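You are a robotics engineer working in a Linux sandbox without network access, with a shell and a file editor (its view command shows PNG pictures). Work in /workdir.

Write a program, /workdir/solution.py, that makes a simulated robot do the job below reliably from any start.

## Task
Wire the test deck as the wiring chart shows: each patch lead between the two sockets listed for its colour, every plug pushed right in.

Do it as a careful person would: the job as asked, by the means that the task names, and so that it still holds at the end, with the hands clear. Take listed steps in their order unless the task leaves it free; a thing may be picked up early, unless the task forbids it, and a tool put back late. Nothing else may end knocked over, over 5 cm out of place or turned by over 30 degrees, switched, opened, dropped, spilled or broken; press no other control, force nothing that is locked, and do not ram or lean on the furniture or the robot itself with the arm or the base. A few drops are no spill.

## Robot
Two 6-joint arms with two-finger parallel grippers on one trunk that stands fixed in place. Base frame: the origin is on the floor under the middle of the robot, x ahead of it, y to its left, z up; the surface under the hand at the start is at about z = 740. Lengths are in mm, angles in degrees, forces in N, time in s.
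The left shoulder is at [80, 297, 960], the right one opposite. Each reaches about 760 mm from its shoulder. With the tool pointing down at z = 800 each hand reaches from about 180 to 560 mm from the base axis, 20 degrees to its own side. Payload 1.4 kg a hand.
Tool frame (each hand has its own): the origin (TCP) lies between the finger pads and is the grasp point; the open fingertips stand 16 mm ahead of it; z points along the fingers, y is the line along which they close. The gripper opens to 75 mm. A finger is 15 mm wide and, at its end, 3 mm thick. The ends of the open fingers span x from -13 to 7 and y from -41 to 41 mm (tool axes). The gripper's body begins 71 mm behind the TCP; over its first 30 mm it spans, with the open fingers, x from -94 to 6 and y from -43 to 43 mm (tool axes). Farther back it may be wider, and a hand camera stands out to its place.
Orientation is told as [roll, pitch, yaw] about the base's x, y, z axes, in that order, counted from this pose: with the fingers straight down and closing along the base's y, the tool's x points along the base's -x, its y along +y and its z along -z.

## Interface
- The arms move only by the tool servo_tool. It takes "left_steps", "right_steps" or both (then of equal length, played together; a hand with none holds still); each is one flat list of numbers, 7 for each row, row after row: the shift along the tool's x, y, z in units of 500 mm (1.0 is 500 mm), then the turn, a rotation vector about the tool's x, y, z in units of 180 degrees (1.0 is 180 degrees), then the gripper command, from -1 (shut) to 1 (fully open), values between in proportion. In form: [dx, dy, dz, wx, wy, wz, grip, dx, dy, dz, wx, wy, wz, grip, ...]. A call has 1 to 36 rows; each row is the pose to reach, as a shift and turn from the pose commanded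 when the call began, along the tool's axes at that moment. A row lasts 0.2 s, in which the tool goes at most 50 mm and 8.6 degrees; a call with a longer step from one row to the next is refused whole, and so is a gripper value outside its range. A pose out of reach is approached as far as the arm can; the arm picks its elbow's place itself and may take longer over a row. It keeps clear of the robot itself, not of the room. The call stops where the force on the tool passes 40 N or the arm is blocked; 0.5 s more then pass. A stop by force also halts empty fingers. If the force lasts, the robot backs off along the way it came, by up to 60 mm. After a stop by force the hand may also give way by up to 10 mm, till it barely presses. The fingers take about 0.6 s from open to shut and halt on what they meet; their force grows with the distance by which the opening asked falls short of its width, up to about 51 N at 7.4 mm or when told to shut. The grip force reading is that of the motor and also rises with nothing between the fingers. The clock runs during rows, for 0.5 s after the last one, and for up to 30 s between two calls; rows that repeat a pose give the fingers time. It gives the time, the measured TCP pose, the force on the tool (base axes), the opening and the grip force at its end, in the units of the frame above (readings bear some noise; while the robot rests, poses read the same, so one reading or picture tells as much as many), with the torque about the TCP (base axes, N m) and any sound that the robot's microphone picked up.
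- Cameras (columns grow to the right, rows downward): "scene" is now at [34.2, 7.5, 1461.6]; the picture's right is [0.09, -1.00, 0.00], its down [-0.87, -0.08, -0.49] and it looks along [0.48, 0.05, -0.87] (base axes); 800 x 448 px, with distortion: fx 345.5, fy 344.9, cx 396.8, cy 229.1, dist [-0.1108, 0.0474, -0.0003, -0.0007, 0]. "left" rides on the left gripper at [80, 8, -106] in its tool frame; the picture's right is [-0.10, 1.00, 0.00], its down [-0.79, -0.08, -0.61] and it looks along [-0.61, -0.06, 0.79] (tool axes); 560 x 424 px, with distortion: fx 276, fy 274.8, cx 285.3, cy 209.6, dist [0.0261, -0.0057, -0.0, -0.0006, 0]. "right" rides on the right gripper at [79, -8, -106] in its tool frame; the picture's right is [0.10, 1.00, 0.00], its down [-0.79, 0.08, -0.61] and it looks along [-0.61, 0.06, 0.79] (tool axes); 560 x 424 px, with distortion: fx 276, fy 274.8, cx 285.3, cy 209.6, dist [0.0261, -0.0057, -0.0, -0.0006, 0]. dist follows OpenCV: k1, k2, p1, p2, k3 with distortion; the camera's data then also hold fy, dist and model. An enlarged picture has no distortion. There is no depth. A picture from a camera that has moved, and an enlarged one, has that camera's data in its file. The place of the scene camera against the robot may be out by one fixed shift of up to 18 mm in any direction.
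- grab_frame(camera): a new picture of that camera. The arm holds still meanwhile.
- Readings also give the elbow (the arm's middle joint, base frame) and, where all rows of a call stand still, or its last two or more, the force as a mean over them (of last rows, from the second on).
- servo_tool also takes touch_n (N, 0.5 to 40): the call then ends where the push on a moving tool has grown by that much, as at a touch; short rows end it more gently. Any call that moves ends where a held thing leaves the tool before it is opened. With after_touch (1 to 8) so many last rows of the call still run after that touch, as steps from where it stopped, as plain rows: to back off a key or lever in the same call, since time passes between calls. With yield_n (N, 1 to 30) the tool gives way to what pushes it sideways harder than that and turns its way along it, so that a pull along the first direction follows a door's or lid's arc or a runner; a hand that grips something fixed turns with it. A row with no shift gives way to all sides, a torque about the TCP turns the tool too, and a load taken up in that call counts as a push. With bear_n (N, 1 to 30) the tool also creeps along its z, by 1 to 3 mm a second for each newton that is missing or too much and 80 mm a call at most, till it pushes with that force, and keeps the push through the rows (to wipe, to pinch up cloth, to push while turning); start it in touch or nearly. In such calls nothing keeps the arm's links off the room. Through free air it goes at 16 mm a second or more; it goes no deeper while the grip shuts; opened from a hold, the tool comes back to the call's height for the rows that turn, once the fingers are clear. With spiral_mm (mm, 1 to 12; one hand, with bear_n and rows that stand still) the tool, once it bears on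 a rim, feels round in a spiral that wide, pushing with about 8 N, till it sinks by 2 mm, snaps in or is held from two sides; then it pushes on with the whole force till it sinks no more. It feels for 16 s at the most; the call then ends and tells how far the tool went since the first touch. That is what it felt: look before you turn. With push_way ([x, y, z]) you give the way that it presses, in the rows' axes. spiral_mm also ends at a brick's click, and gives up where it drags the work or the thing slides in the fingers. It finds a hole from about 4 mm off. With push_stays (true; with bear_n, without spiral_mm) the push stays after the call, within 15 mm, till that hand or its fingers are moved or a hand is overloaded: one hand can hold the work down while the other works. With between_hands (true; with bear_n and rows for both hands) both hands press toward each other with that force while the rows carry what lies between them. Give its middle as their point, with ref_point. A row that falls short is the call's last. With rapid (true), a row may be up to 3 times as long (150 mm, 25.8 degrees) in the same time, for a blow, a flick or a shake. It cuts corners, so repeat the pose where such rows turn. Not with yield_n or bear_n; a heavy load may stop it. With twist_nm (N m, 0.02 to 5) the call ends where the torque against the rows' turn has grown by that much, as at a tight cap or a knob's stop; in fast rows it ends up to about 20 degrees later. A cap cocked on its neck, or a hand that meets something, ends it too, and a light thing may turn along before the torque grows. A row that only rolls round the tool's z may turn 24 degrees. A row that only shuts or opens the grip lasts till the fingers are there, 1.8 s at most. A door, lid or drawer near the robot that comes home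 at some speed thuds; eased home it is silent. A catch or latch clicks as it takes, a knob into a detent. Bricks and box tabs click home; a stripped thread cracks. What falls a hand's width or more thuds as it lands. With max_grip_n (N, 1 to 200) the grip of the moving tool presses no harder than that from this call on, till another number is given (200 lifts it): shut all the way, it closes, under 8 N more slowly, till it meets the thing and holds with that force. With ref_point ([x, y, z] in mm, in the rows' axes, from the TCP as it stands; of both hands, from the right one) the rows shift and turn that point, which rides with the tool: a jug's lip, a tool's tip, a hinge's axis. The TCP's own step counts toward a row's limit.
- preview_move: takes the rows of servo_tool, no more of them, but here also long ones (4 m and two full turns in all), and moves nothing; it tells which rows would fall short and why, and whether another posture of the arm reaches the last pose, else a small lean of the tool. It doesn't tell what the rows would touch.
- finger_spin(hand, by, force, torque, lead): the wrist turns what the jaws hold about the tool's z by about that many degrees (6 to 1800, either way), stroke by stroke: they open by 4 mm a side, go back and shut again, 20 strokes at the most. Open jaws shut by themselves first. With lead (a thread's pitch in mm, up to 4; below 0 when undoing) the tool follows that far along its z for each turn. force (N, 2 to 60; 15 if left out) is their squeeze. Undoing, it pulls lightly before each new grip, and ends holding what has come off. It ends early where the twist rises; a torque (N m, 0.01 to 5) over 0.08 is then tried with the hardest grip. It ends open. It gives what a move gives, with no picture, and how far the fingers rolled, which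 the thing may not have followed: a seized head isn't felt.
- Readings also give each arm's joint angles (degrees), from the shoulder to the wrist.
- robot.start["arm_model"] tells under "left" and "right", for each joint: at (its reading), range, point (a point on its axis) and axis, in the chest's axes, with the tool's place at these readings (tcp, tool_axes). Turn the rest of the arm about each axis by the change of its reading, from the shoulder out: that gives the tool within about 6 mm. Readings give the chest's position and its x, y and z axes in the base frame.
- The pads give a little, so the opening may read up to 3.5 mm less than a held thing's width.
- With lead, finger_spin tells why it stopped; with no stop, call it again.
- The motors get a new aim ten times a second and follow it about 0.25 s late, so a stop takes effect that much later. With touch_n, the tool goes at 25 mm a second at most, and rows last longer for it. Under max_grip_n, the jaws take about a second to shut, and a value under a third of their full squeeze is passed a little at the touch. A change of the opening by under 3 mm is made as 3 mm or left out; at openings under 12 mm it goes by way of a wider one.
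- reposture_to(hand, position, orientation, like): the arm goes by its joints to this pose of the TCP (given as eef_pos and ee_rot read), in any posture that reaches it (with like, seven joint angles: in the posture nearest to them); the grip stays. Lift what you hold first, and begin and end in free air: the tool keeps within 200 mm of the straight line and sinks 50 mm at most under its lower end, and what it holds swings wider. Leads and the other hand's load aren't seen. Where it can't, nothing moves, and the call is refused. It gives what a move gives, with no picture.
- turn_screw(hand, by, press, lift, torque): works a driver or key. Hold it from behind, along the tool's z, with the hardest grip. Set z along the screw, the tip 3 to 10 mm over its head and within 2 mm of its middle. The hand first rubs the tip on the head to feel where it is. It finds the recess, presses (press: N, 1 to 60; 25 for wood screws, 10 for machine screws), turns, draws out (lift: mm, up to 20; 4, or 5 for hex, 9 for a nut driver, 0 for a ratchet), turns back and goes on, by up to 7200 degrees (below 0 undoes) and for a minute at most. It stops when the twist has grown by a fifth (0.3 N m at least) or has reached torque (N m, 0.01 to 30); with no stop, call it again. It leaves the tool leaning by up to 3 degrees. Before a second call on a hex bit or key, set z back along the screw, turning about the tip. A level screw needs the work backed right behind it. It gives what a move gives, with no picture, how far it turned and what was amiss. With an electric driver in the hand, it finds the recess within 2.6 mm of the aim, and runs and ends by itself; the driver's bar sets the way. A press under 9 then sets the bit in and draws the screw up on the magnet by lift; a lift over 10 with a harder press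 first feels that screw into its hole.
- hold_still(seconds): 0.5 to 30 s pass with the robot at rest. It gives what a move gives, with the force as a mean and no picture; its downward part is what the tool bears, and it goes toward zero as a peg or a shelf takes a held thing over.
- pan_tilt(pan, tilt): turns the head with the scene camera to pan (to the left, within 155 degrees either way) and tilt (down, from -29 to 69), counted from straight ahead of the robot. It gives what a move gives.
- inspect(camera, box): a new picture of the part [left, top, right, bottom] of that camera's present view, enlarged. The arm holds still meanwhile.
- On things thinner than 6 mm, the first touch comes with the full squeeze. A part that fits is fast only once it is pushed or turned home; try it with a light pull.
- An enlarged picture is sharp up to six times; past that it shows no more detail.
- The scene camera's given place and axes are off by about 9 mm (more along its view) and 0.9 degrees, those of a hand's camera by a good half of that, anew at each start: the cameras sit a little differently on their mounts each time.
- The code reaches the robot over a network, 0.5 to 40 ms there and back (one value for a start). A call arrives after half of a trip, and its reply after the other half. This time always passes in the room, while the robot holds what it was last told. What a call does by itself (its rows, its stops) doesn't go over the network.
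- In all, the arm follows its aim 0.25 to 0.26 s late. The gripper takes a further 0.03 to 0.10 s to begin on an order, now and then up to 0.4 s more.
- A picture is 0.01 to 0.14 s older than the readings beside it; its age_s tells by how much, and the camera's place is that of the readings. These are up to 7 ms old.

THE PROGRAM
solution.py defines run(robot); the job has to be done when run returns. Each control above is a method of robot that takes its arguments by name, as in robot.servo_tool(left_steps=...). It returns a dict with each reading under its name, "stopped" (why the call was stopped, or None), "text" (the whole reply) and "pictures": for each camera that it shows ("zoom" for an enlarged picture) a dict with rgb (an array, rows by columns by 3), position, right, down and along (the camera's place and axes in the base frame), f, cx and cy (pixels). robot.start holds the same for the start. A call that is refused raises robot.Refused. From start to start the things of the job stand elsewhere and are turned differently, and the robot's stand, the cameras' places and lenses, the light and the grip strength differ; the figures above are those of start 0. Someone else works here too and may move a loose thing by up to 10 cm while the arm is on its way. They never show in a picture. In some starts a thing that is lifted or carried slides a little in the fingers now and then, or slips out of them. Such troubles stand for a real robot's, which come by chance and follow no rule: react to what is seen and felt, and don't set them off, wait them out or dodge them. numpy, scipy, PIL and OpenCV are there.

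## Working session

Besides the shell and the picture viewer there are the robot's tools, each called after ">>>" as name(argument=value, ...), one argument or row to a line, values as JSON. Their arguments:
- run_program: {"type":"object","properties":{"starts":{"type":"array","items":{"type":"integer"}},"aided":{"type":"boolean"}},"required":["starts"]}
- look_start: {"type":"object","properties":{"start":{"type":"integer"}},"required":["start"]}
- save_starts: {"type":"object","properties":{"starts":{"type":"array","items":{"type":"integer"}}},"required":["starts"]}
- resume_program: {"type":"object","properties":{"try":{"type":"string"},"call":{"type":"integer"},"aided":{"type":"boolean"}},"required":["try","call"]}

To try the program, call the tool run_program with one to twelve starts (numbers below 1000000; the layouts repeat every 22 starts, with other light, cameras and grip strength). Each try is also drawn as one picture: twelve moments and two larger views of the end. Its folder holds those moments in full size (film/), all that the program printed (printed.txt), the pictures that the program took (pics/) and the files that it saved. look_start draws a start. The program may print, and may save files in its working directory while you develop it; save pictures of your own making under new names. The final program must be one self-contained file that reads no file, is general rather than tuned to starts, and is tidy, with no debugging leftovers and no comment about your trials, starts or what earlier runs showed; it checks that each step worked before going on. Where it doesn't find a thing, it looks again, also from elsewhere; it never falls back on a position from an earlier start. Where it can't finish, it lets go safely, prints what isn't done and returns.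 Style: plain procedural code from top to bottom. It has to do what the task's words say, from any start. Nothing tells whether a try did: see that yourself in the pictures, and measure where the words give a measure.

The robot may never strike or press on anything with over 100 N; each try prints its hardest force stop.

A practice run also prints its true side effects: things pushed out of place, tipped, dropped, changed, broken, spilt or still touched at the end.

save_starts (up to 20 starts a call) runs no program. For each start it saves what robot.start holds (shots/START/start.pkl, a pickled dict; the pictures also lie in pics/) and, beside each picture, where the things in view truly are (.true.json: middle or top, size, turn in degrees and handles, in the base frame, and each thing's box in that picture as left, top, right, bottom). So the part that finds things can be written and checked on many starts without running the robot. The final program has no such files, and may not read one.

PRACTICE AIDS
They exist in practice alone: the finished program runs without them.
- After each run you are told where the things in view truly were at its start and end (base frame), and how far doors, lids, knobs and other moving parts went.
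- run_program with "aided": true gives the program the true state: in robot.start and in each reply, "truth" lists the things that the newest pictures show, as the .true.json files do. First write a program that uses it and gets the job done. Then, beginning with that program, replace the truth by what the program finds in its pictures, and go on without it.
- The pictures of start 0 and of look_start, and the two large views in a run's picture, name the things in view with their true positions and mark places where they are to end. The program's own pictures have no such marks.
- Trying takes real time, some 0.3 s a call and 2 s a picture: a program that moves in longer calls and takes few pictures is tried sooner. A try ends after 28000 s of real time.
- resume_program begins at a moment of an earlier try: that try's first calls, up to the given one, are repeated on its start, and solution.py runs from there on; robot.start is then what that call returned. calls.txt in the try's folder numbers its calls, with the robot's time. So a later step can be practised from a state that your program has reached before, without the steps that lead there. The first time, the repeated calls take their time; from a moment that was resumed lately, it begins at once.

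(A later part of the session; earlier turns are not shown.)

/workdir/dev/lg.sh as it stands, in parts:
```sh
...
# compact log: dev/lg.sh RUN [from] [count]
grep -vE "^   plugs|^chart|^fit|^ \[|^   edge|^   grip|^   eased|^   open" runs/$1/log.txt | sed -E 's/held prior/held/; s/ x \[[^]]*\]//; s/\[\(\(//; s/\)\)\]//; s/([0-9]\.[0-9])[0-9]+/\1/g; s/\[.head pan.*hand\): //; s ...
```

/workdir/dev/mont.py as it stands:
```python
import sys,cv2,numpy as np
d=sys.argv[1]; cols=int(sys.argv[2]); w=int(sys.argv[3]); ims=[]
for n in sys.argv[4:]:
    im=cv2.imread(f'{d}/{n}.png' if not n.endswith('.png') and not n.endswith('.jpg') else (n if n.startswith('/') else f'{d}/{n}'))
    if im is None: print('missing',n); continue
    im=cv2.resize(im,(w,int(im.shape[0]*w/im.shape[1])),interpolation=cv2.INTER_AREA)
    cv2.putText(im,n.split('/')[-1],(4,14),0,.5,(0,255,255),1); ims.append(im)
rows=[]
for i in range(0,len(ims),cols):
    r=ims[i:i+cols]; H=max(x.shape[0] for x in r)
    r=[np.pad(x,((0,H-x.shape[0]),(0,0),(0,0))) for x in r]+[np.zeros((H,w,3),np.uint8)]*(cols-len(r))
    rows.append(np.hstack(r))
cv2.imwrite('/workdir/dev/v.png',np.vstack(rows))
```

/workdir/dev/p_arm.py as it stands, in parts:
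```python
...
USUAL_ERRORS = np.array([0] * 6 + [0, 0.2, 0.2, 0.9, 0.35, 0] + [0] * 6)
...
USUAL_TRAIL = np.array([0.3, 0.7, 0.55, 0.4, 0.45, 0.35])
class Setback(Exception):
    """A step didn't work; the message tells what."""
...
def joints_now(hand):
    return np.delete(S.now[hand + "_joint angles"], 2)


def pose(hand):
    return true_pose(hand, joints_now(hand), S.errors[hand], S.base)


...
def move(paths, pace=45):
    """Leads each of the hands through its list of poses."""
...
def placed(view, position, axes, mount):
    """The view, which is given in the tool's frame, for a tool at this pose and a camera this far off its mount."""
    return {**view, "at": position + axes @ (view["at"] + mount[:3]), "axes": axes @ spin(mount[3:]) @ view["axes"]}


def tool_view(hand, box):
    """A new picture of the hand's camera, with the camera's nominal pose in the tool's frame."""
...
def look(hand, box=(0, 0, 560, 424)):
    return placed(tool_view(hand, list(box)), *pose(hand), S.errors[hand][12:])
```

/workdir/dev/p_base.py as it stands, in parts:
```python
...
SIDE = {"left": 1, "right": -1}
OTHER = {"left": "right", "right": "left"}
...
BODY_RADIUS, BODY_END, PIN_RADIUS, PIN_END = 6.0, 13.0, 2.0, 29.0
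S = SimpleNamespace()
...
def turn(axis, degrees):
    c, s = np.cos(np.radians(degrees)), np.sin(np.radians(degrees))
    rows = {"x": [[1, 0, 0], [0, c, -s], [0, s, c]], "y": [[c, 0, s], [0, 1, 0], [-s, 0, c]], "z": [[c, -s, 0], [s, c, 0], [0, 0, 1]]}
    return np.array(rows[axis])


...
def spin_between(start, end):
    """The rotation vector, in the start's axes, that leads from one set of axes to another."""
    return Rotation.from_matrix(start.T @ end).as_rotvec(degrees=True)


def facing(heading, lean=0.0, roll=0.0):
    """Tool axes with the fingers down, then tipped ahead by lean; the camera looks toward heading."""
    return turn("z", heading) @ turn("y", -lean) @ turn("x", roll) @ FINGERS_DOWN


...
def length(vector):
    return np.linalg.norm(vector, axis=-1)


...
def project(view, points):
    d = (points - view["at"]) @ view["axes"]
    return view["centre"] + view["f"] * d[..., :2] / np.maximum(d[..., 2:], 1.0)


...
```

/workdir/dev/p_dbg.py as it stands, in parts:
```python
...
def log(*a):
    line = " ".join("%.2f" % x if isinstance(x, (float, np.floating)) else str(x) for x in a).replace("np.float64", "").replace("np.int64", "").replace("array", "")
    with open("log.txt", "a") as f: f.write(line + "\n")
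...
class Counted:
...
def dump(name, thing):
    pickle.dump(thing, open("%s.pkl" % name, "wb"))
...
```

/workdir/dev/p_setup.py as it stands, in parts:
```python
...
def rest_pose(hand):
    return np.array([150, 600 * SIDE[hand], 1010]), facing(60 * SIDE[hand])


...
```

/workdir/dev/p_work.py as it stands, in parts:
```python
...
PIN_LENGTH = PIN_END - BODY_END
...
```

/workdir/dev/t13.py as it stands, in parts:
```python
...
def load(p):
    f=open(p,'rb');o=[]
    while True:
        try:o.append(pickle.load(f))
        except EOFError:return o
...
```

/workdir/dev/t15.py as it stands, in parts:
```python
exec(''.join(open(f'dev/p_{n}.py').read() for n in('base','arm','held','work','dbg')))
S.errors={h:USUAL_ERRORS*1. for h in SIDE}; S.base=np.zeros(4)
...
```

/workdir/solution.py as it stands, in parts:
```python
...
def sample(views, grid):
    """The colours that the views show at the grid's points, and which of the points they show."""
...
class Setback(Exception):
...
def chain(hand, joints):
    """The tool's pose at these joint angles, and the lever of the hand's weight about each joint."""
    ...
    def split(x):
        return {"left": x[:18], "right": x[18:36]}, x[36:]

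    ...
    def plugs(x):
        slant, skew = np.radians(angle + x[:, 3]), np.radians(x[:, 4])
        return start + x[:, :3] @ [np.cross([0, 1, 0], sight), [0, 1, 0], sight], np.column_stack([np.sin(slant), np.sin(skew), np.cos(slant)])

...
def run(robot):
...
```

```bash
cd /workdir; grep -vE "^   plugs|^chart|^fit|^ \[|^   grip|^   eased|^   open" runs/018_start27/log.txt | sed -E 's/held prior/held/; s/ x \[[^]]*\]//; s/\[\(\(//; s/\)\)\]//; s/([0-9]\.[0-9])[0-9]+/\1/g; s/\[.head pan.*hand\): //; s/  +/ /g' | cut -c1-110 | sed -n 4,42p; ls runs/018_start27/side0* | xargs -n1 basename | tr '\n' ' '; cd runs/018_start27; n=""; for f in $(ls held_*.jpg | head -6); do n="$n $f ${f/held/side0}"; done; cd ../..; python3 dev/mont.py runs/018_start27 4 380 $n
```

```text
purple 4 t=97 #71 left left 0 False cost 0.0 [-125.8 139.6 -26. ] 92
 down [-0.6 -1.1 -1.1]
 edge 115.4 26.4 [-0.3, -0.3, 1.0] 11.5 6.7
 edge 89.2 20.6 [1.5, 2.7, 0.7] 11.5 7.1
 edge 86.3 20.4 [1.0, 2.7, 0.7] 11.5 7.0
 edge 78.1 21.0 [-0.3, 1.2, 1.5] 11.5 6.6
 edge 65.2 21.2 [-0.2, 2.9, 2.3] 11.5 6.7
 edge 49.1 22.9 [-0.9, 2.0, 1.9] 11.5 6.9
 edge 19.6 31.1 [-0.9, 2.0, 2.1] 11.5 6.9
 held 14.6 -> 89.6 centre [-1.9 -1.6 9.5] score 0.2 truth [ 9.5, -0. , 21.8]), (81.6
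 edge 116.6 23.0 [-1.1, -0.1, 1.3] 11.5 6.8
 edge 63.5 23.1 [1.5, 1.8, 0.3] 11.5 7.2
 edge 28.1 24.1 [0.8, 1.6, 0.7] 11.5 7.2
 edge 26.9 23.6 [-1.2, 0.6, 1.6] 11.5 6.9
 held 21.9 -> 55.0 centre [ 2.9 0.5 12.3] score 0.2 truth [10. , -0.6, 21. ]), (81.5
 edge 82.8 26.6 [0.4, 0.8, 1.1] 11.5 6.6
 edge 30.2 21.8 [0.5, 2.2, 0.7] 11.5 6.4
 edge 25.6 22.9 [0.8, 1.2, -0.2] 11.5 6.2
 held 20.6 -> 63.4 centre [ 4.8 -0.7 10.9] score 0.2 truth [ 9.6, 0. , 21.7]), (81.8
SETBACK purple its plug couldn't be turned upright
purple 4 t=176 #131 left left 0 False cost 0.0 [-118.3 23.5 -26. ] 28
 down [-0.1 -0.5 -1.9]
 edge 117.4 25.8 [0.1, -0.4, -1.0] 11.2 9.6
 edge 86.5 21.7 [0.5, 2.5, 1.4] 11.5 6.3
 edge 79.5 21.4 [-1.3, 1.8, 2.0] 11.5 7.0
 edge 72.1 21.9 [-0.5, 1.8, 3.3] 11.5 7.5
 edge 59.4 23.8 [-0.7, 1.4, 2.0] 11.5 7.4
 edge 44.5 24.6 [-0.9, 1.4, 2.9] 11.5 7.0
 edge 27.2 27.4 [-0.1, 2.4, 3.2] 11.5 8.7
 held 22.2 -> 106.2 centre [ 2.3 -0.4 9.4] score 0.2 truth [ 8.2, -1.8, 25.1]), (108.3
 edge 129.6 23.2 [0.8, -1.5, 0.1] 11.5 6.7
 edge 80.8 20.3 [2.3, 2.2, 0.1] 11.5 6.6
 edge 49.5 24.2 [1.1, 2.0, -0.1] 11.5 6.4
 edge 30.9 23.2 [-0.7, -0.4, 1.8] 11.5 7.1
 edge 28.8 24.0 [-0.4, 0.2, 1.9] 11.5 6.4
 edge 29.5 23.4 [-1.2, 0.6, 2.1] 11.5 6.3
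 edge 28.3 23.6 [-0.2, 1.4, 1.1] 11.5 6.9
 edge 29.1 23.1 [-0.9, 1.4, 1.9] 11.5 6.3
 held 24.1 -> 99.4 centre [ 5. -1.3 8.7] score 0.2 truth [ 8.2, -2. , 25.4]), (106.9
side0_097_purple.jpg side0_110_purple.jpg side0_123_purple.jpg side0_159_purple.jpg side0_178_purple.jpg side0_194_purple.jpg side0_280_blue.jpg side0_298_blue.jpg side0_353_blue.jpg side0_407_blue.jpg side0_428_blue.jpg side0_448_blue.jpg side0_501_blue.jpg side0_513_blue.jpg side0_525_blue.jpg 
```

View /workdir/dev/v.png

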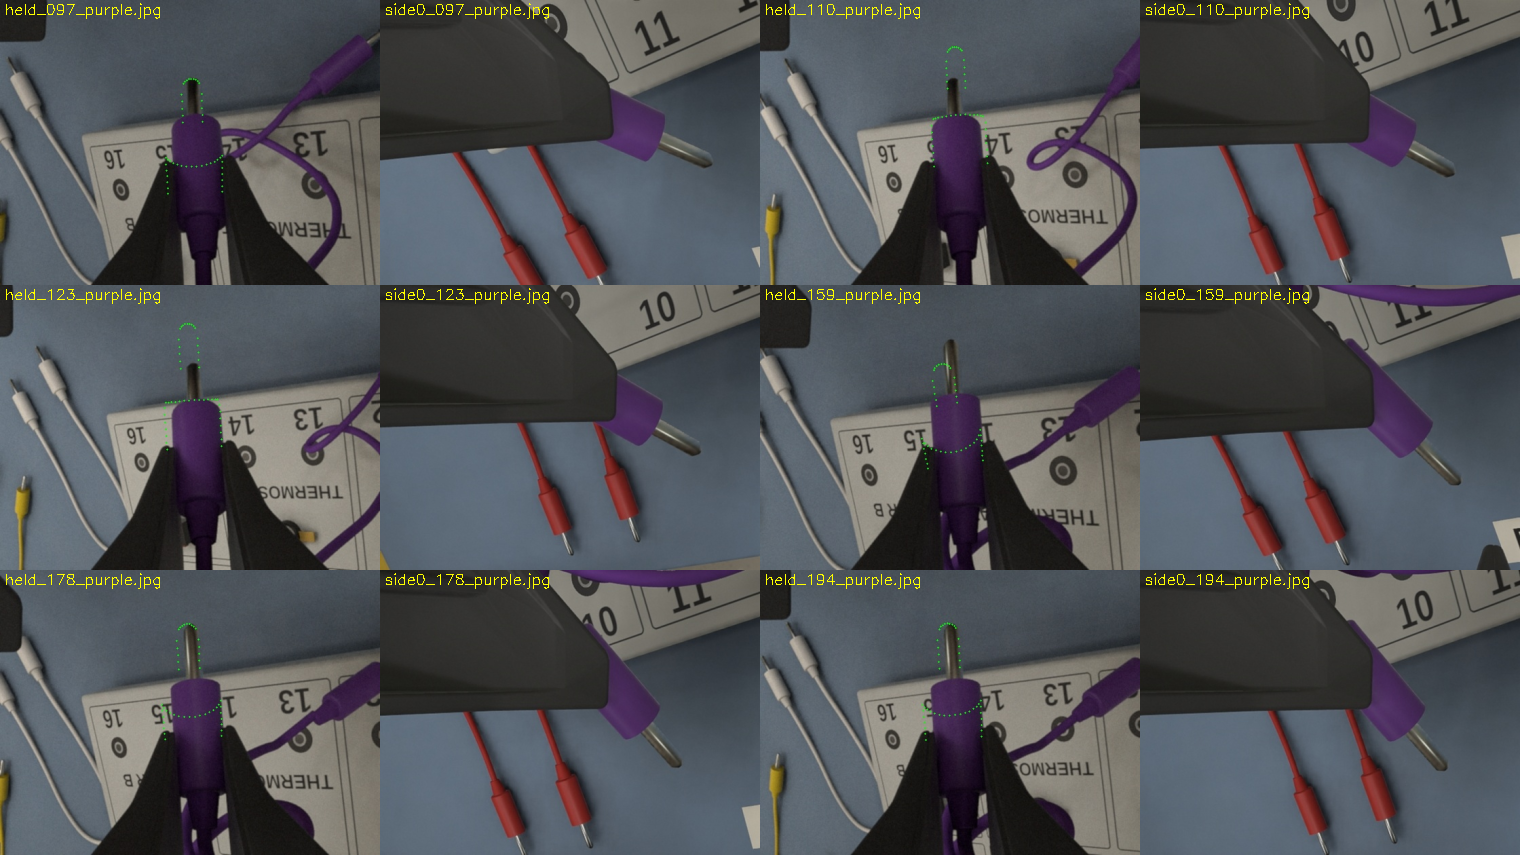

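```bash
cd /workdir; cat > dev/p_held.py <<'E'


# ---------------------------------------------------------------- the plug in the hand

GRIP_POINT = np.array([0.5, 0, 10])
HELD_BOX = [200, 92, 380, 227]


def edge_maps(view):
    """For eight directions, the strength of the picture's edges across them."""
    smooth = cv2.GaussianBlur(np.sqrt(view["rgb"].astype(np.float32) + 4), (0, 0), 1.5)
    down, right = np.gradient(smooth, axis=(0, 1))
    across = np.array([abs(np.cos(angle) * right + np.sin(angle) * down).max(2) for angle in np.arange(8) * np.pi / 8], np.float32)
    return np.array([cv2.GaussianBlur(edges, (0, 0), 1.5) for edges in np.sqrt(np.clip(across - 0.7 * np.roll(across, 4, 0), 0, 0.4))])


def pin_ways(plugs):
    """The pins' directions; a held plug is given by its front face's x, y, z and by its slant and skew to the fingers."""
    slant, skew = np.radians(plugs[:, 3:]).T
    return np.column_stack([np.sin(slant) * np.cos(skew), np.sin(skew), np.cos(slant) * np.cos(skew)])


def outlines(view, plugs):
    """Pixels along the outlines of held plugs; each comes with a close neighbour."""
    fronts, ways = plugs[:, :3], pin_ways(plugs)
    sight = (fronts - view["at"]) / length(fronts - view["at"])[:, None]
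    aside = np.cross(ways, sight)
    aside /= length(aside)[:, None]
    frames = np.stack([ways, aside, np.cross(ways, aside), np.cross(sight, aside)], 1)
    points = []
    for nudge in (0, 0.05):
        rim, cap = np.radians(np.linspace(-65, 65, 12)) + nudge, np.radians(np.linspace(-60, 60, 7)) + nudge
        points.append([[along + nudge, side * BODY_RADIUS, 0, 0] for along in np.linspace(-9, -1, 6) for side in (-1, 1)]
                      + [[along + nudge, side * PIN_RADIUS, 0, 0] for along in np.linspace(3, 13, 8) for side in (-1, 1)]
                      + [[0, BODY_RADIUS * np.sin(a), BODY_RADIUS * np.cos(a), 0] for a in rim]
                      + [[PIN_LENGTH - 1.8, 1.8 * np.sin(a), 0, 1.8 * np.cos(a)] for a in cap])
    return project(view, fronts[:, None] + np.array(points)[:, None] @ frames)


def fit_outline(view, plug, searches):
    """The held plug that best fits the view's edges, and how well; each search gives the step and span of every measure."""
    edges = edge_maps(view)
    for steps, spans in searches:
        trials = plug + np.array(list(product(*[np.arange(-span, span + 1e-6, step) for step, span in zip(steps, spans)])))
        pixels, neighbours = outlines(view, trials)
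        right, down = np.moveaxis(neighbours - pixels, -1, 0)
        directions = np.round(np.arctan2(right, -down) * 8 / np.pi).astype(int) % 8
        strength = map_coordinates(edges, [directions, pixels[..., 1], pixels[..., 0]], order=1).mean(1)
        plug = trials[strength.argmax()]
    return plug, strength.max()


def fit_side(view):
    return fit_outline(view, np.array([9, 0, 20, 50, 0]), [((0.6, 1, 0.6, 5, 1), (12, 0, 12, 60, 0)), ((0.2, 1, 0.2, 1, 1), (1, 0, 1, 6, 0))])


def fit_own(view, plug):
    fine = (0.3, 0.15, 0.3, 1, 1), (1.5, 0.45, 1.5, 0, 2)
    return fit_outline(view, plug, [((1, 0.3, 0.5, 1, 2), (0, 1.5, 9, 0, 6)), ((0.6, 0.2, 0.6, 1, 2), (4.2, 0.4, 4.2, 0, 2)), fine])
E
sed -i 's/^BODY_RADIUS, BODY_END, PIN_RADIUS, PIN_END = .*/&\nPIN_LENGTH = PIN_END - BODY_END/' dev/p_base.py; sed -i '/^PIN_LENGTH = /d' dev/p_work.py
cat > dev/t16.py <<'E'
exec(''.join(open(f'dev/p_{n}.py').read() for n in('base','arm','held','dbg')))
import glob
ims=[]
for f in sorted(glob.glob(sys.argv[1]+'/held_*.pkl'))[::int(sys.argv[2])]:
    d=pickle.load(open(f,'rb')); t=time.time()
    out=[]
    for k in (0,1):
        a,sa=fit_side(d['sides'][k]); b,sb=fit_own(d['views'][k],a); out.append((a,sa,b,sb))
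    print(f[-22:-4].replace('held_',''),d['hand'][0],'%3d'%d['prior'],*['| %s %.2f d%s %.2f'%(a[[0,2,3]],sa,(b-a)[[0,1,2,4]],sb) for a,sa,b,sb in out][:1],'| 2nd',(out[1][0]-out[0][0])[[0,2,3]],(out[1][2]-out[0][2])[:3])
    for v,p in ((d['sides'][0],out[0][0]),(d['views'][0],out[0][2])):
        im=v['rgb'][:,:,::-1].copy()
        for q in outlines(v,p[None])[0,0]: cv2.circle(im,tuple(int(round(x)) for x in q),2,(0,255,0),-1)
        ims.append(cv2.resize(im,(250,188),interpolation=cv2.INTER_AREA))
print(time.time()-t, v['rgb'].shape)
ims+= [ims[0]*0]*(-len(ims)%6)
cv2.imwrite('dev/v.png',np.vstack([np.hstack(ims[i:i+6]) for i in range(0,len(ims),6)]))
E
python3 dev/t16.py 'runs/018*' 3
```

```text
t26/101_white l  15 | [10.  24.6  7. ] 0.45 d[ 1.5 -0.4 -6.   1. ] 0.37 | 2nd [0.2 0.6 0. ] [-3.1 -0.2  5.9]
t26/196_white l  26 | [12.2 25.2 37. ] 0.43 d[-2.4 -0.9  1.3  1. ] 0.48 | 2nd [-0.2  0.   0. ] [-0.2  0.2  0. ]
26/345_orange l  22 | [ 9.4 30.2 36. ] 0.58 d[-2.4 -0.7  1.5  1. ] 0.52 | 2nd [-0.6  0.4  0. ] [ 0.3  0.4 -0.8]
26/422_orange l  22 | [ 7.8 23.  37. ] 0.54 d[-2.7 -0.2  2.6  1. ] 0.58 | 2nd [-0.4  0.2 -1. ] [-0.1 -0.6 -1.2]
26/521_orange l  20 | [ 8. 28. 40.] 0.58 d[-2.4 -0.   1.3  0. ] 0.51 | 2nd [ 0.2  0.2 -1. ] [-0.1 -0.9  0.5]
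27/123_purple l  20 | [ 5.  29.8 26. ] 0.52 d[-0.9 -0.2  6.1  0. ] 0.48 | 2nd [-0.6 -0.2  0. ] [-0.6  0.2  0.3]
27/194_purple l  22 | [ 7.8 29.6 45. ] 0.50 d[ 1.2 -0.1  0.8  0. ] 0.51 | 2nd [0.2 0.6 0. ] [-0.4  0.2  1.8]
rt27/353_blue r  19 | [ 3.8 15.4 10. ] 0.31 d[-3.3  1.   3.9 -3. ] 0.35 | 2nd [ 0.2  0.6 -1. ] [ 0.5  0.3 -0.5]
rt27/448_blue r  25 | [11.8 23.6 32. ] 0.54 d[-2.1  0.8  5.   0. ] 0.53 | 2nd [0.8 0.  0. ] [ 0.5 -0.4 -2.2]
rt27/525_blue r  22 | [ 7.8 24.8 40. ] 0.53 d[-2.7  0.7  3.1 -1. ] 0.50 | 2nd [-0.2 -0.2  0. ] [-0.5 -0.3  0.4]
t28/204_green r  11 | [ 3.6 26.6 20. ] 0.53 d[-2.4  0.6  7.6 -1. ] 0.45 | 2nd [0.8 0.4 0. ] [ 0.5  0.  -1. ]
29/102_purple r  18 | [10.2 28.8 32. ] 0.52 d[-2.1  0.5  4.2 -1. ] 0.56 | 2nd [0.4 1.2 0. ] [ 0.1  0.3 -1.2]
rt29/256_blue r  21 | [ 6.8 23.8 34. ] 0.53 d[-1.2  0.7  8.4  1. ] 0.57 | 2nd [0.6 0.  0. ] [ 0.3 -0.8  0.1]
rt29/320_blue r  21 | [ 5.2 22.  39. ] 0.52 d[-2.1  0.5 10.7 -1. ] 0.52 | 2nd [0.8 0.  0. ] [ 1.1  0.2 -2.2]
1.6404101848602295 (420, 560, 3)
```

View /workdir/dev/v.png

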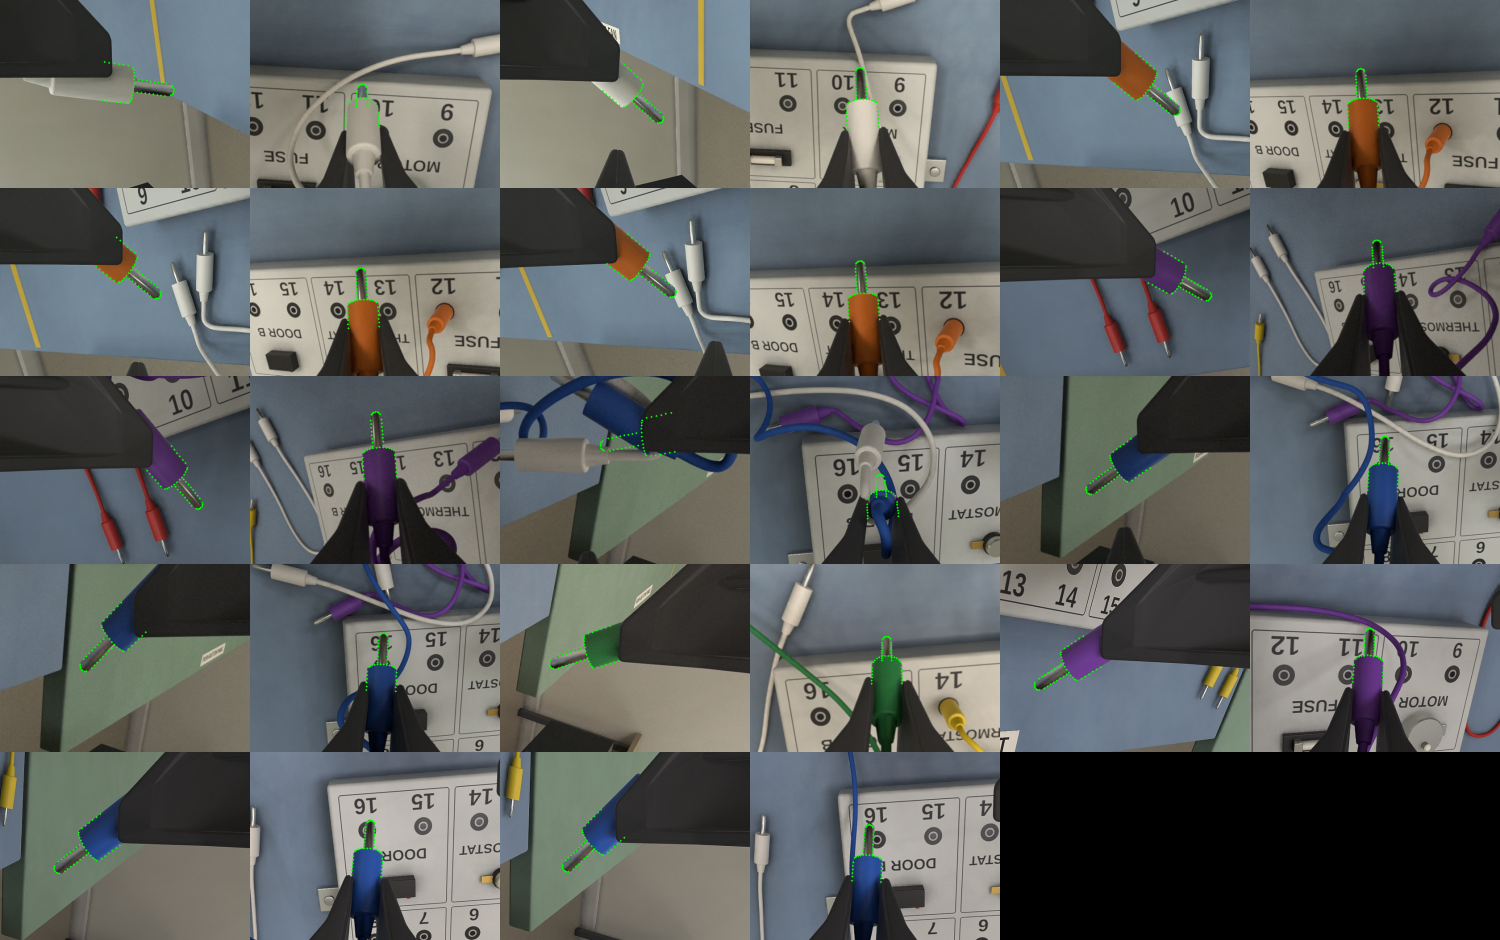

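```bash
cd /workdir; python3 - <<'E'
import pickle, numpy as np
exec(open('solution.py').read().split("def run(robot)")[0])
f=open('runs/018_start27/rows.pkl','rb'); prev=None
while True:
    try: n,rows,o,r=pickle.load(f)
    except EOFError: break
    p,R,_=chain('right',np.delete(r['right_joint angles'],2)); q=chain('left',np.delete(r['left_joint angles'],2))[0]
    if (146<=n<=154 or 166<=n<=174) and 'right' in rows:
        print(n,len(rows['right']),'cmd',prev[1]@rows['right'][-1][0],'got',p-prev[0],'holder',q-prev[2],'F',r['right_contact_force'],r['left_contact_force'],[l[-70:] for l in r['text'].split('\n') if 'command' in l or 'short' in l])
    prev=p,R,q
import glob
ims=[]
for f in ['018_start26/held_345_orange','018_start28/held_204_green','018_start27/held_123_purple','018_start29/held_256_blue']:
    d=pickle.load(open('runs/'+f+'.pkl','rb')); v=d['sides'][0]
    s=np.sign(v['at'][1]); print(v['at'])
    x,z=np.meshgrid(np.arange(-40,35,.2),np.arange(-35,50,.2))
    im=sample([v],np.dstack([x,np.full_like(x,7*s),z]))[0]
    im=(255*(im/255)**.6).astype(np.uint8)[:,:,::-1].copy()
    for k in range(-40,35,10): im[:,int((k+40)*5)]=(0,255,0) if k==0 else (90,140,90)
    for k in range(-30,50,10): im[int((k+35)*5)]=(0,255,0) if k==0 else (90,140,90)
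    ims.append(im)
cv2.imwrite('dev/v.png',np.hstack(ims))
E
```

```text
147 5 cmd [ -8.6 -16.5 -21.8] got [ -4.4  -8.  -10.8] holder [-0.6  0.  -0.9] F [0.5, 2.5, 1.4] [-2.8, -0.3, -0.9] []
148 5 cmd [ -1.6  -8.7 -17.9] got [ 2.  -2.1 -3.7] holder [ 2.2 -0.6 -1.2] F [-1.3, 1.8, 2.0] [-0.1, -0.8, -1.7] []
149 5 cmd [ 0.7 -6.7 -8.7] got [ 0.6 -1.7 -4.8] holder [ 1.4 -0.2 -2.2] F [-0.5, 1.8, 3.3] [-1.5, -1.7, -2.0] []
150 5 cmd [ 1.5 -7.4 -9.6] got [ 2.  -4.  -5.9] holder [ 3.2 -1.2 -0.9] F [-0.7, 1.4, 2.0] [-2.2, -0.8, -2.3] []
151 5 cmd [ 6.8 -6.6 -6.9] got [ 3.9 -4.8 -6.4] holder [ 2.5 -0.9 -1.1] F [-0.9, 1.4, 2.9] [-1.7, -0.8, -2.3] []
152 3 cmd [ 6.1 -4.1 -3. ] got [ 2.8 -5.5 -6.5] holder [ 0.6 -0.3 -0.2] F [-0.1, 2.4, 3.2] [-1.8, -1.4, -2.1] []
154 4 cmd [-26.4 -21.4  65. ] got [-29.2 -34.7  44.5] holder [-9.2  0.6  6.7] F [0.3, 0.2, -0.8] [-1.4, 0.6, 0.1] []
166 3 cmd [  6.5  -8.1 -16.2] got [ 5.5 -4.6 -4.9] holder [ 1.  -0.2 -0.6] F [-0.7, -0.4, 1.8] [1.1, -0.3, -1.1] []
167 3 cmd [ 1.8 -1.2 -1.7] got [ 1.4  0.1 -2. ] holder [ 1.   0.3 -0.2] F [-0.4, 0.2, 1.9] [0.8, -2.1, -1.2] []
168 3 cmd [ 1.4 -0.9 -0.3] got [ 0.6  0.1 -0.3] holder [ 0.2 -0.6 -0.4] F [-1.2, 0.6, 2.1] [-0.2, -0.4, -2.1] []
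169 3 cmd [ 1.6 -1.   2.5] got [ 0.8 -0.2 -0.4] holder [ 0.9  0.8 -0.5] F [-0.2, 1.4, 1.1] [0.4, -1.0, -1.6] []
170 3 cmd [ 2.  -0.3 -4. ] got [0.5 0.2 0.3] holder [ 0.3 -0.1 -0.1] F [-0.9, 1.4, 1.9] [1.2, -1.5, -1.0] []
171 3 cmd [ 1.  -1.3 -1.4] got [ 1.2 -0.4 -1.8] holder [ 1.   0.1 -0.8] F [-1.2, 1.3, 2.7] [0.8, -1.1, -1.9] []
173 4 cmd [-24.9 -20.   70.7] got [-21.7 -25.3  55.4] holder [-3.   1.3  1.2] F [-0.3, 0.4, -1.1] [-0.4, -0.3, -0.7] []
[   2.2 -168.9  -27. ]
[-15.  175.6 -15.8]
[  -9.  -178.2  -39.9]
[ -3.2 170.  -34.3]
```

View /workdir/dev/v.png

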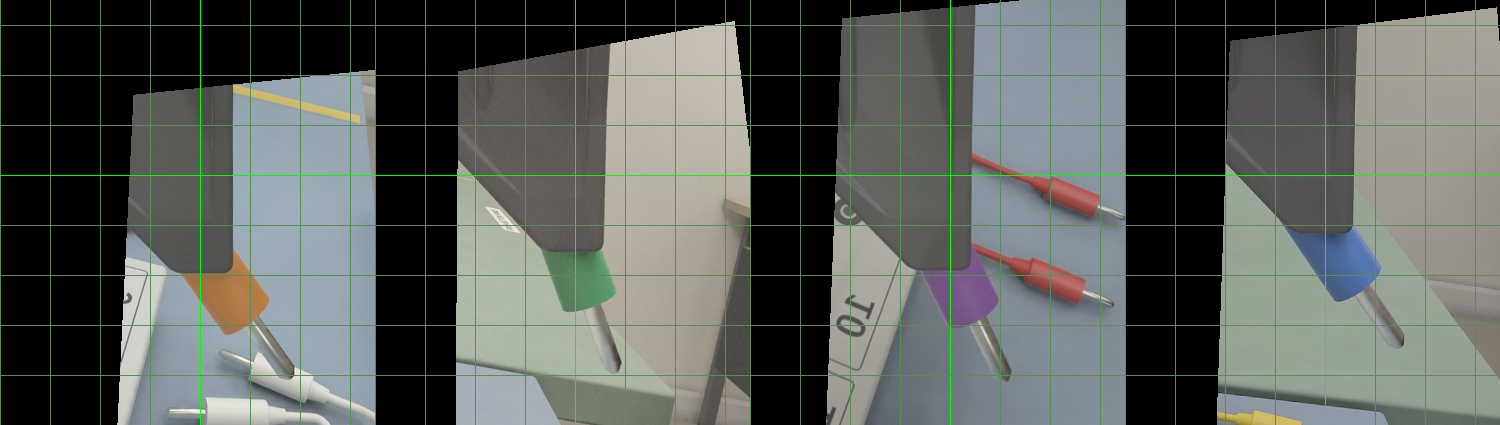

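```bash
cd /workdir; cat > dev/x6.py <<'E'

import re
def run(robot):
    S.robot, S.now, S.t0 = Counted(robot), robot.start, time.time()
    S.errors, S.base = {hand: USUAL_ERRORS * 0 for hand in SIDE}, np.zeros(4)
    S.opening, S.lag, S.trail = dict.fromkeys(SIDE, 24), dict.fromkeys(SIDE, np.zeros(6)), dict.fromkeys(SIDE, USUAL_TRAIL)
    move({"left": [(np.array([360, 200, 830.]), facing(0))], "right": [rest_pose("right")]})
    origin, start, _ = chain("left", joints_now("left"))
    first = True
    for heading, lean in [(0, 0), (0, -12), (0, 12), (0, 24), (0, 36), (-45, 0), (-90, 0), (30, 0), (60, 0), (-135, 0)]:
        out = []
        for y in (-100, 0, 100, 200, 300, 400):
            xs = list(range(340, 195, -6)); axes = facing(heading, lean)
            rows = [float(v) for x in xs for v in (*(start.T @ ([x, y, 756] - origin)) / 500, *spin_between(start, axes) / 180, -0.3)]
            try: text = robot.preview_move(left_steps=rows)["text"]
            except robot.Refused as e: text = "REF " + str(e)
            if first: log(text[-700:]); first = False
            m = re.search(r"row (\d+): ([^;]*)", text)
            out.append("%d:%s" % (xs[int(m.group(1)) - 1], m.group(2)[-9:]) if m else text[:12])
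        log(heading, lean, " | ".join(out))
E
cat dev/p_base.py dev/p_deck.py dev/p_arm.py dev/p_setup.py dev/p_dbg.py dev/x6.py > solution.py
```

```text
(no output)
```

>>> run_program(
  starts=[27],
  aided=true,
)

```text
start 27: the program ran to its end; ended at 4 s after 61 calls; force stops 0; side effects: none; picture: runs/019_start27/film.png
truly, at the start (base frame, mm): blue patch lead middle [467.0, 446.0, 743.0]; blue banana plug middle [368.0, 469.0, 746.0], turned -72.0 degrees; blue banana plug middle [384.0, 419.0, 746.0], turned -72.0 degrees; red patch lead middle [368.0, 227.0, 743.0]; red banana plug middle [272.0, 247.0, 746.0], turned -89.0 degrees; red banana plug middle [273.0, 195.0, 746.0], turned -89.0 degrees; white patch lead middle [401.0, -236.0, 743.0]; white banana plug middle [302.0, -249.0, 746.0], turned -67.0 degrees; white banana plug middle [322.0, -297.0, 746.0], turned -67.0 degrees; yellow patch lead middle [476.0, -408.0, 743.0]; yellow banana plug middle [408.0, -336.0, 746.0], turned -121.0 degrees; yellow banana plug middle [381.0, -380.0, 746.0], turned -121.0 degrees; purple patch lead middle [731.0, 336.0, 743.0]; purple banana plug middle [650.0, 392.0, 746.0], turned -110.0 degrees; purple banana plug middle [632.0, 344.0, 746.0], turned -110.0 degrees; black patch lead middle [631.0, 313.0, 743.0]
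truly, at the end (base frame, mm): blue patch lead middle [467.0, 446.0, 743.0]; blue banana plug middle [368.0, 469.0, 746.0], turned -72.0 degrees; blue banana plug middle [384.0, 419.0, 746.0], turned -72.0 degrees; red patch lead middle [368.0, 227.0, 743.0]; red banana plug middle [272.0, 247.0, 746.0], turned -89.0 degrees; red banana plug middle [273.0, 195.0, 746.0], turned -89.0 degrees; white patch lead middle [401.0, -236.0, 743.0]; white banana plug middle [302.0, -249.0, 746.0], turned -67.0 degrees; white banana plug middle [322.0, -297.0, 746.0], turned -67.0 degrees; yellow patch lead middle [476.0, -408.0, 743.0]; yellow banana plug middle [408.0, -336.0, 746.0], turned -121.0 degrees; yellow banana plug middle [381.0, -380.0, 746.0], turned -121.0 degrees; purple patch lead middle [731.0, 336.0, 743.0]; black patch lead middle [631.0, 313.0, 743.0]; black banana plug middle [529.0, 326.0, 746.0], turned -60.0 degrees; black banana plug middle [555.0, 281.0, 746.0], turned -60.0 degrees
```

```bash
cd /workdir; cat runs/019_start27/log.txt
```

```text
left hand would fall short: row 16, 17, 18, 19, 20, 21, 22, 23, 24, 25 (row 16: the arm would meet the robot's body; short by 7.0 mm and 0.0 degrees; no clear posture reaches the last pose from here; it does with the tool turned by [-11.0, 11.0, 0.0] degrees about the base axes)
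0 0 250:ot's body | 250:ot's body | 250:ot's body | 250:ot's body | 202:ot's body | every row is
0 -12 340:shoulder) | every row is | every row is | every row is | every row is | every row is
0 12 286:ot's body | 286:ot's body | 286:ot's body | 286:ot's body | 286:ot's body | 286:ot's body
0 24 304:ot's body | 304:ot's body | 304:ot's body | 304:ot's body | 304:ot's body | 304:ot's body
0 36 316:ot's body | 316:ot's body | 316:ot's body | 316:ot's body | 316:ot's body | 316:ot's body
-45 0 226:ot's body | 226:ot's body | 220:ot's body | every row is | every row is | every row is
-90 0 202:ot's body | 202:ot's body | 202:ot's body | 202:ot's body | 202:ot's body | 202:ot's body
30 0 244:ot's body | 244:ot's body | 244:ot's body | 238:ot's body | 232:ot's body | every row is
60 0 250:shoulder) | 220:ot's body | 220:ot's body | 214:ot's body | 208:ot's body | 196:ot's body
-135 0 250:ot's body | 250:ot's body | 250:ot's body | 250:ot's body | 340:shoulder) | 340:shoulder)
```

```bash
cd /workdir; cat > dev/p_held.py <<'E'


# ---------------------------------------------------------------- the plug in the hand

# A held plug is told by five measures: how far it lies from the PIVOT across itself, along the tool's y and along
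# itself, and by its slant (toward the camera) and skew to the fingers.
PIVOT = np.array([0.5, 0, 12])
FINGER_EDGES = [([6.5, -14], [6.5, 12]), ([4.5, 16], [-3, 16]), ([-6.5, 14], [-22, -2])]


def fit_edges(view, outline, start, searches):
    """The measures for which an outline best follows the view's edges, and how well it does.

    outline(measures, nudge) gives points for many measures at once; each search gives every measure's step and span.
    """
    smooth = cv2.GaussianBlur(np.sqrt(view["rgb"].astype(np.float32) + 4), (0, 0), 1.5)
    down, right = np.gradient(smooth, axis=(0, 1))
    across = np.array([abs(np.cos(angle) * right + np.sin(angle) * down).max(2) for angle in np.arange(8) * np.pi / 8], np.float32)
    edges = np.array([cv2.GaussianBlur(edge, (0, 0), 1.5) for edge in np.sqrt(np.clip(across - 0.7 * np.roll(across, 4, 0), 0, 0.4))])
    for steps, spans in searches:
        trials = start + np.array(list(product(*[np.arange(-span, span + 1e-6, step) for step, span in zip(steps, spans)])))
        pixels = project(view, outline(trials, 0))
        right, down = np.moveaxis(project(view, outline(trials, 0.05)) - pixels, -1, 0)
        directions = np.round(np.arctan2(right, -down) * 8 / np.pi).astype(int) % 8
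        strength = map_coordinates(edges, [directions, pixels[..., 1], pixels[..., 0]], order=1).mean(1)
        start = trials[strength.argmax()]
    S.dots = getattr(S, "dots", [])[-1:] + [pixels[strength.argmax()]]  #DBG
    return start, strength.max()


def plug_axes(plugs):
    """The middles of held plugs' front faces and the ways of their pins, in the tool's frame."""
    across, aside, along, slant, skew = np.transpose(plugs)
    sin, cos, skew = np.sin(np.radians(slant)), np.cos(np.radians(slant)), np.radians(skew)
    fronts = np.stack([across * cos + (BODY_END + along) * sin, aside, (BODY_END + along) * cos - across * sin], -1)
    return PIVOT + fronts, np.stack([sin * np.cos(skew), np.sin(skew), cos * np.cos(skew)], -1)


def fit_plug(view, plug, searches):
    def outline(plugs, nudge):
        fronts, ways = plug_axes(plugs)
        sight = (fronts - view["at"]) / length(fronts - view["at"])[:, None]
        aside = np.cross(ways, sight)
        aside /= length(aside)[:, None]
        points = ([[along + nudge, side * BODY_RADIUS, 0, 0] for along in np.linspace(-9, -1, 6) for side in (-1, 1)]
                  + [[along + nudge, side * PIN_RADIUS, 0, 0] for along in np.linspace(3, 13, 8) for side in (-1, 1)]
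                  + [[0, BODY_RADIUS * np.sin(a), BODY_RADIUS * np.cos(a), 0] for a in np.linspace(-1.1, 1.1, 12) + nudge]
                  + [[PIN_LENGTH - 1.8, 1.8 * np.sin(a), 0, 1.8 * np.cos(a)] for a in np.linspace(-1, 1, 7) + nudge])
        return fronts[:, None] + np.array(points) @ np.stack([ways, aside, np.cross(ways, aside), np.cross(sight, aside)], 1)

    return fit_edges(view, outline, plug, searches)


def fit_side(view):
    """From a side view: the held plug, how well it fits, and by how much the camera truly lies off its reckoned place."""
    def outline(moves, nudge):
        x, z = np.vstack([np.linspace(a, b, 9) + nudge * np.subtract(b, a) / 10 for a, b in FINGER_EDGES]).T
        points = np.column_stack([x, np.full_like(x, 7.5 * np.sign(view["at"][1])), z]) - PIVOT
        turned = Rotation.from_euler("y", moves[:, 2:], degrees=True).as_matrix() @ points.T
        return PIVOT + turned.transpose(0, 2, 1) + moves[:, None, :2] @ [[1, 0, 0], [0, 0, 1]]

    (x, z, angle), fit = fit_edges(view, outline, np.zeros(3), [((0.6, 0.6, 2.5), (13.2, 13.2, 5)), ((0.2, 0.2, 0.5), (0.8, 0.8, 2.5))])
    back = turn("y", -angle)
    view = {**view, "at": PIVOT + back @ (view["at"] - PIVOT - [x, 0, z]), "axes": back @ view["axes"]}
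    plug, quality = fit_plug(view, np.array([0, 0, 1.5, 55, 0]), [((0.6, 1, 0.6, 4, 1), (6, 0, 7.8, 72, 0)), ((0.2, 1, 0.2, 1, 1), (1, 0, 1, 5, 0))])
    S.fit = x, z, angle, fit  #DBG
    return plug, min(fit, quality), -np.array([x, 0, z])


def see_from_side(holder):
    """Looks at the held plug with the other hand's camera; gives what fit_side gives."""
    helper, (position, axes) = OTHER[holder], pose(holder)
    other, own = pose(helper)
    x, y, z = (own.T @ (position + axes @ (PIVOT + [5, 0, 4]) - other) - S.mount[helper]["at"]) @ S.mount[helper]["axes"]
    view = look(helper, [int(n) for n in np.tile([285, 210], 2) + 276 / z * np.array([x - 47, y - 36, x + 47, y + 36])])
    view = {**view, "at": axes.T @ (view["at"] - position), "axes": axes.T @ view["axes"]}
    plug, quality, shift = fit_side(view)
    fit_log("side", view, 2, plug[[0, 2, 3]], quality, np.array(S.fit[:3]), S.fit[3])  #DBG
    if quality < 0.3:
        raise Setback("the plug in the hand couldn't be made out")
    return plug, shift


def see_from_behind(hand, plug):
    """The held plug, refined by the hand's own camera."""
    view = placed(tool_view(hand, [200, 92, 380, 227]), np.zeros(3), np.eye(3), S.errors[hand][12:])
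    seen, quality = fit_plug(view, plug, [((1, 0.3, 0.4, 1, 2), (0, 1.8, 6, 0, 6)), ((1, 0.1, 0.1, 1, 1), (0, 0.4, 0.5, 0, 2))])
    fit_log("own", view, 1, seen - plug, quality)  #DBG
    return seen if quality > 0.3 else plug
E
cat >> dev/p_dbg.py <<'E'
def fit_log(tag, view, count, *a):
    log("   " + tag, "#%d" % S.robot.n, *a)
    name = "%s_%04d_%s" % (tag, S.robot.n, S.colour)
    if SAVE: dump(name, {**view, "rgb": cv2.imencode(".jpg", view["rgb"], [1, 97])[1]})
    im = view["rgb"][:, :, ::-1].copy()
    for p in np.vstack(S.dots[-count:]): cv2.circle(im, tuple(int(round(v)) for v in p), 2, (0, 255, 0), -1)
    cv2.imwrite(name + ".jpg", im)
SAVE = True
E
cat > dev/t16.py <<'E'
exec(''.join(open(f'dev/p_{n}.py').read() for n in('base','arm','held','dbg')))
import glob
for f in sorted(glob.glob(sys.argv[1]+'/held_*.pkl'))[::int(sys.argv[2])]:
    d=pickle.load(open(f,'rb')); t=time.time()
    p,q,sh=fit_side(d['sides'][0]); t=time.time()-t
    seen,q2=fit_plug(d['views'][0], p, [((1, 0.3, 0.4, 1, 2), (0, 1.8, 6, 0, 6)), ((1, 0.1, 0.1, 1, 1), (0, 0.4, 0.5, 0, 2))])
    print(f[-22:-4].replace('held_',''),d['hand'][0],p[[0,2,3]],'%.2f'%q,np.array(S.fit[:3]),'%.2f'%S.fit[3],(seen-p)[[1,2,4]],'%.2f %.1fs'%(q2,t))
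E
python3 dev/t16.py 'runs/018*' 2
```

```text
t26/101_white l [ 7.  -0.5  8. ] 0.43 [0.8 1.4 0. ] 0.47 [-0.6 -0.3  1. ] 0.36 0.6s
t26/175_white l [ 2.   2.5 37. ] 0.43 [-0.   1.8 -0.5] 0.50 [-0.7 -0.1  3. ] 0.40 0.5s
26/291_orange l [ 4.  -1.3 28. ] 0.46 [-0.   3.6 -0.5] 0.46 [-0.4  0.2  1. ] 0.47 0.5s
26/345_orange l [-1.2  4.3 36. ] 0.47 [-0.2  3.6  0. ] 0.47 [-0.4 -0.2  1. ] 0.51 0.5s
26/404_orange l [ 1.8 -2.5 38. ] 0.47 [-0.8  4.2 -1. ] 0.47 [-0.3  0.   1. ] 0.50 0.5s
26/441_orange l [ 2.  -2.5 37. ] 0.47 [-0.8  4.2 -0.5] 0.47 [-0.2  0.   0. ] 0.56 0.4s
26/521_orange l [-1.6  1.3 40. ] 0.48 [-0.4  4.  -0.5] 0.48 [ 0.2 -0.1  1. ] 0.48 0.5s
27/110_purple l [-0.4  3.3 26. ] 0.48 [-2.   2.6  0. ] 0.48 [-0.1  0.2  1. ] 0.42 0.5s
27/159_purple l [-3.8  4.9 45. ] 0.49 [-2.   2.4 -1. ] 0.49 [0.2 0.2 0. ] 0.45 0.5s
27/194_purple l [-3.6  4.9 45. ] 0.48 [-2.6  2.2 -0.5] 0.48 [ 0.  -0.3  0. ] 0.49 0.4s
rt27/298_blue r [ 6.  -5.1 22. ] 0.41 [ 0.6 -0.6  0. ] 0.41 [ 0.7  0.  -1. ] 0.52 0.4s
rt27/407_blue r [ 3.2  3.7 36. ] 0.47 [ 0.4 -1.2 -1.5] 0.47 [ 0.  -0.9  0. ] 0.52 0.5s
rt27/448_blue r [ 2.8  3.3 32. ] 0.48 [ 0.2 -0.8  0. ] 0.48 [0.5 0.2 0. ] 0.53 0.5s
rt27/513_blue r [-3.8  0.7 40. ] 0.43 [ 1.2 -0.   0. ] 0.43 [ 0.5 -0.4  0. ] 0.52 0.5s
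28/085_yellow r [ 0.6  1.1 29. ] 0.53 [-1.   1.2  0. ] 0.53 [-0.1  0.5  0. ] 0.50 0.4s
t28/204_green r [-1.6  2.5 20. ] 0.49 [-0.8 -0.6  0. ] 0.49 [ 0.   0.5 -1. ] 0.42 0.5s
t28/301_green r [ 3.8 -2.1 24. ] 0.51 [0.2 1.6 0.5] 0.51 [-0.1  0.4  0. ] 0.47 0.4s
rt29/232_blue r [-3.   4.3 36. ] 0.45 [-1. -4. -1.] 0.45 [0.6 0.5 0. ] 0.58 0.4s
rt29/256_blue r [-3.   4.5 35. ] 0.46 [-1.  -4.4 -1. ] 0.46 [ 0.4 -0.3  0. ] 0.55 0.4s
rt29/308_blue r [-4.   1.1 41. ] 0.46 [-0.6 -3.4 -1. ] 0.46 [ 0.4  0.6 -1. ] 0.53 0.5s
rt29/358_blue r [ 0.6  0.7 31. ] 0.48 [-0.6 -4.  -1. ] 0.48 [0.6 0.2 0. ] 0.55 0.4s
```

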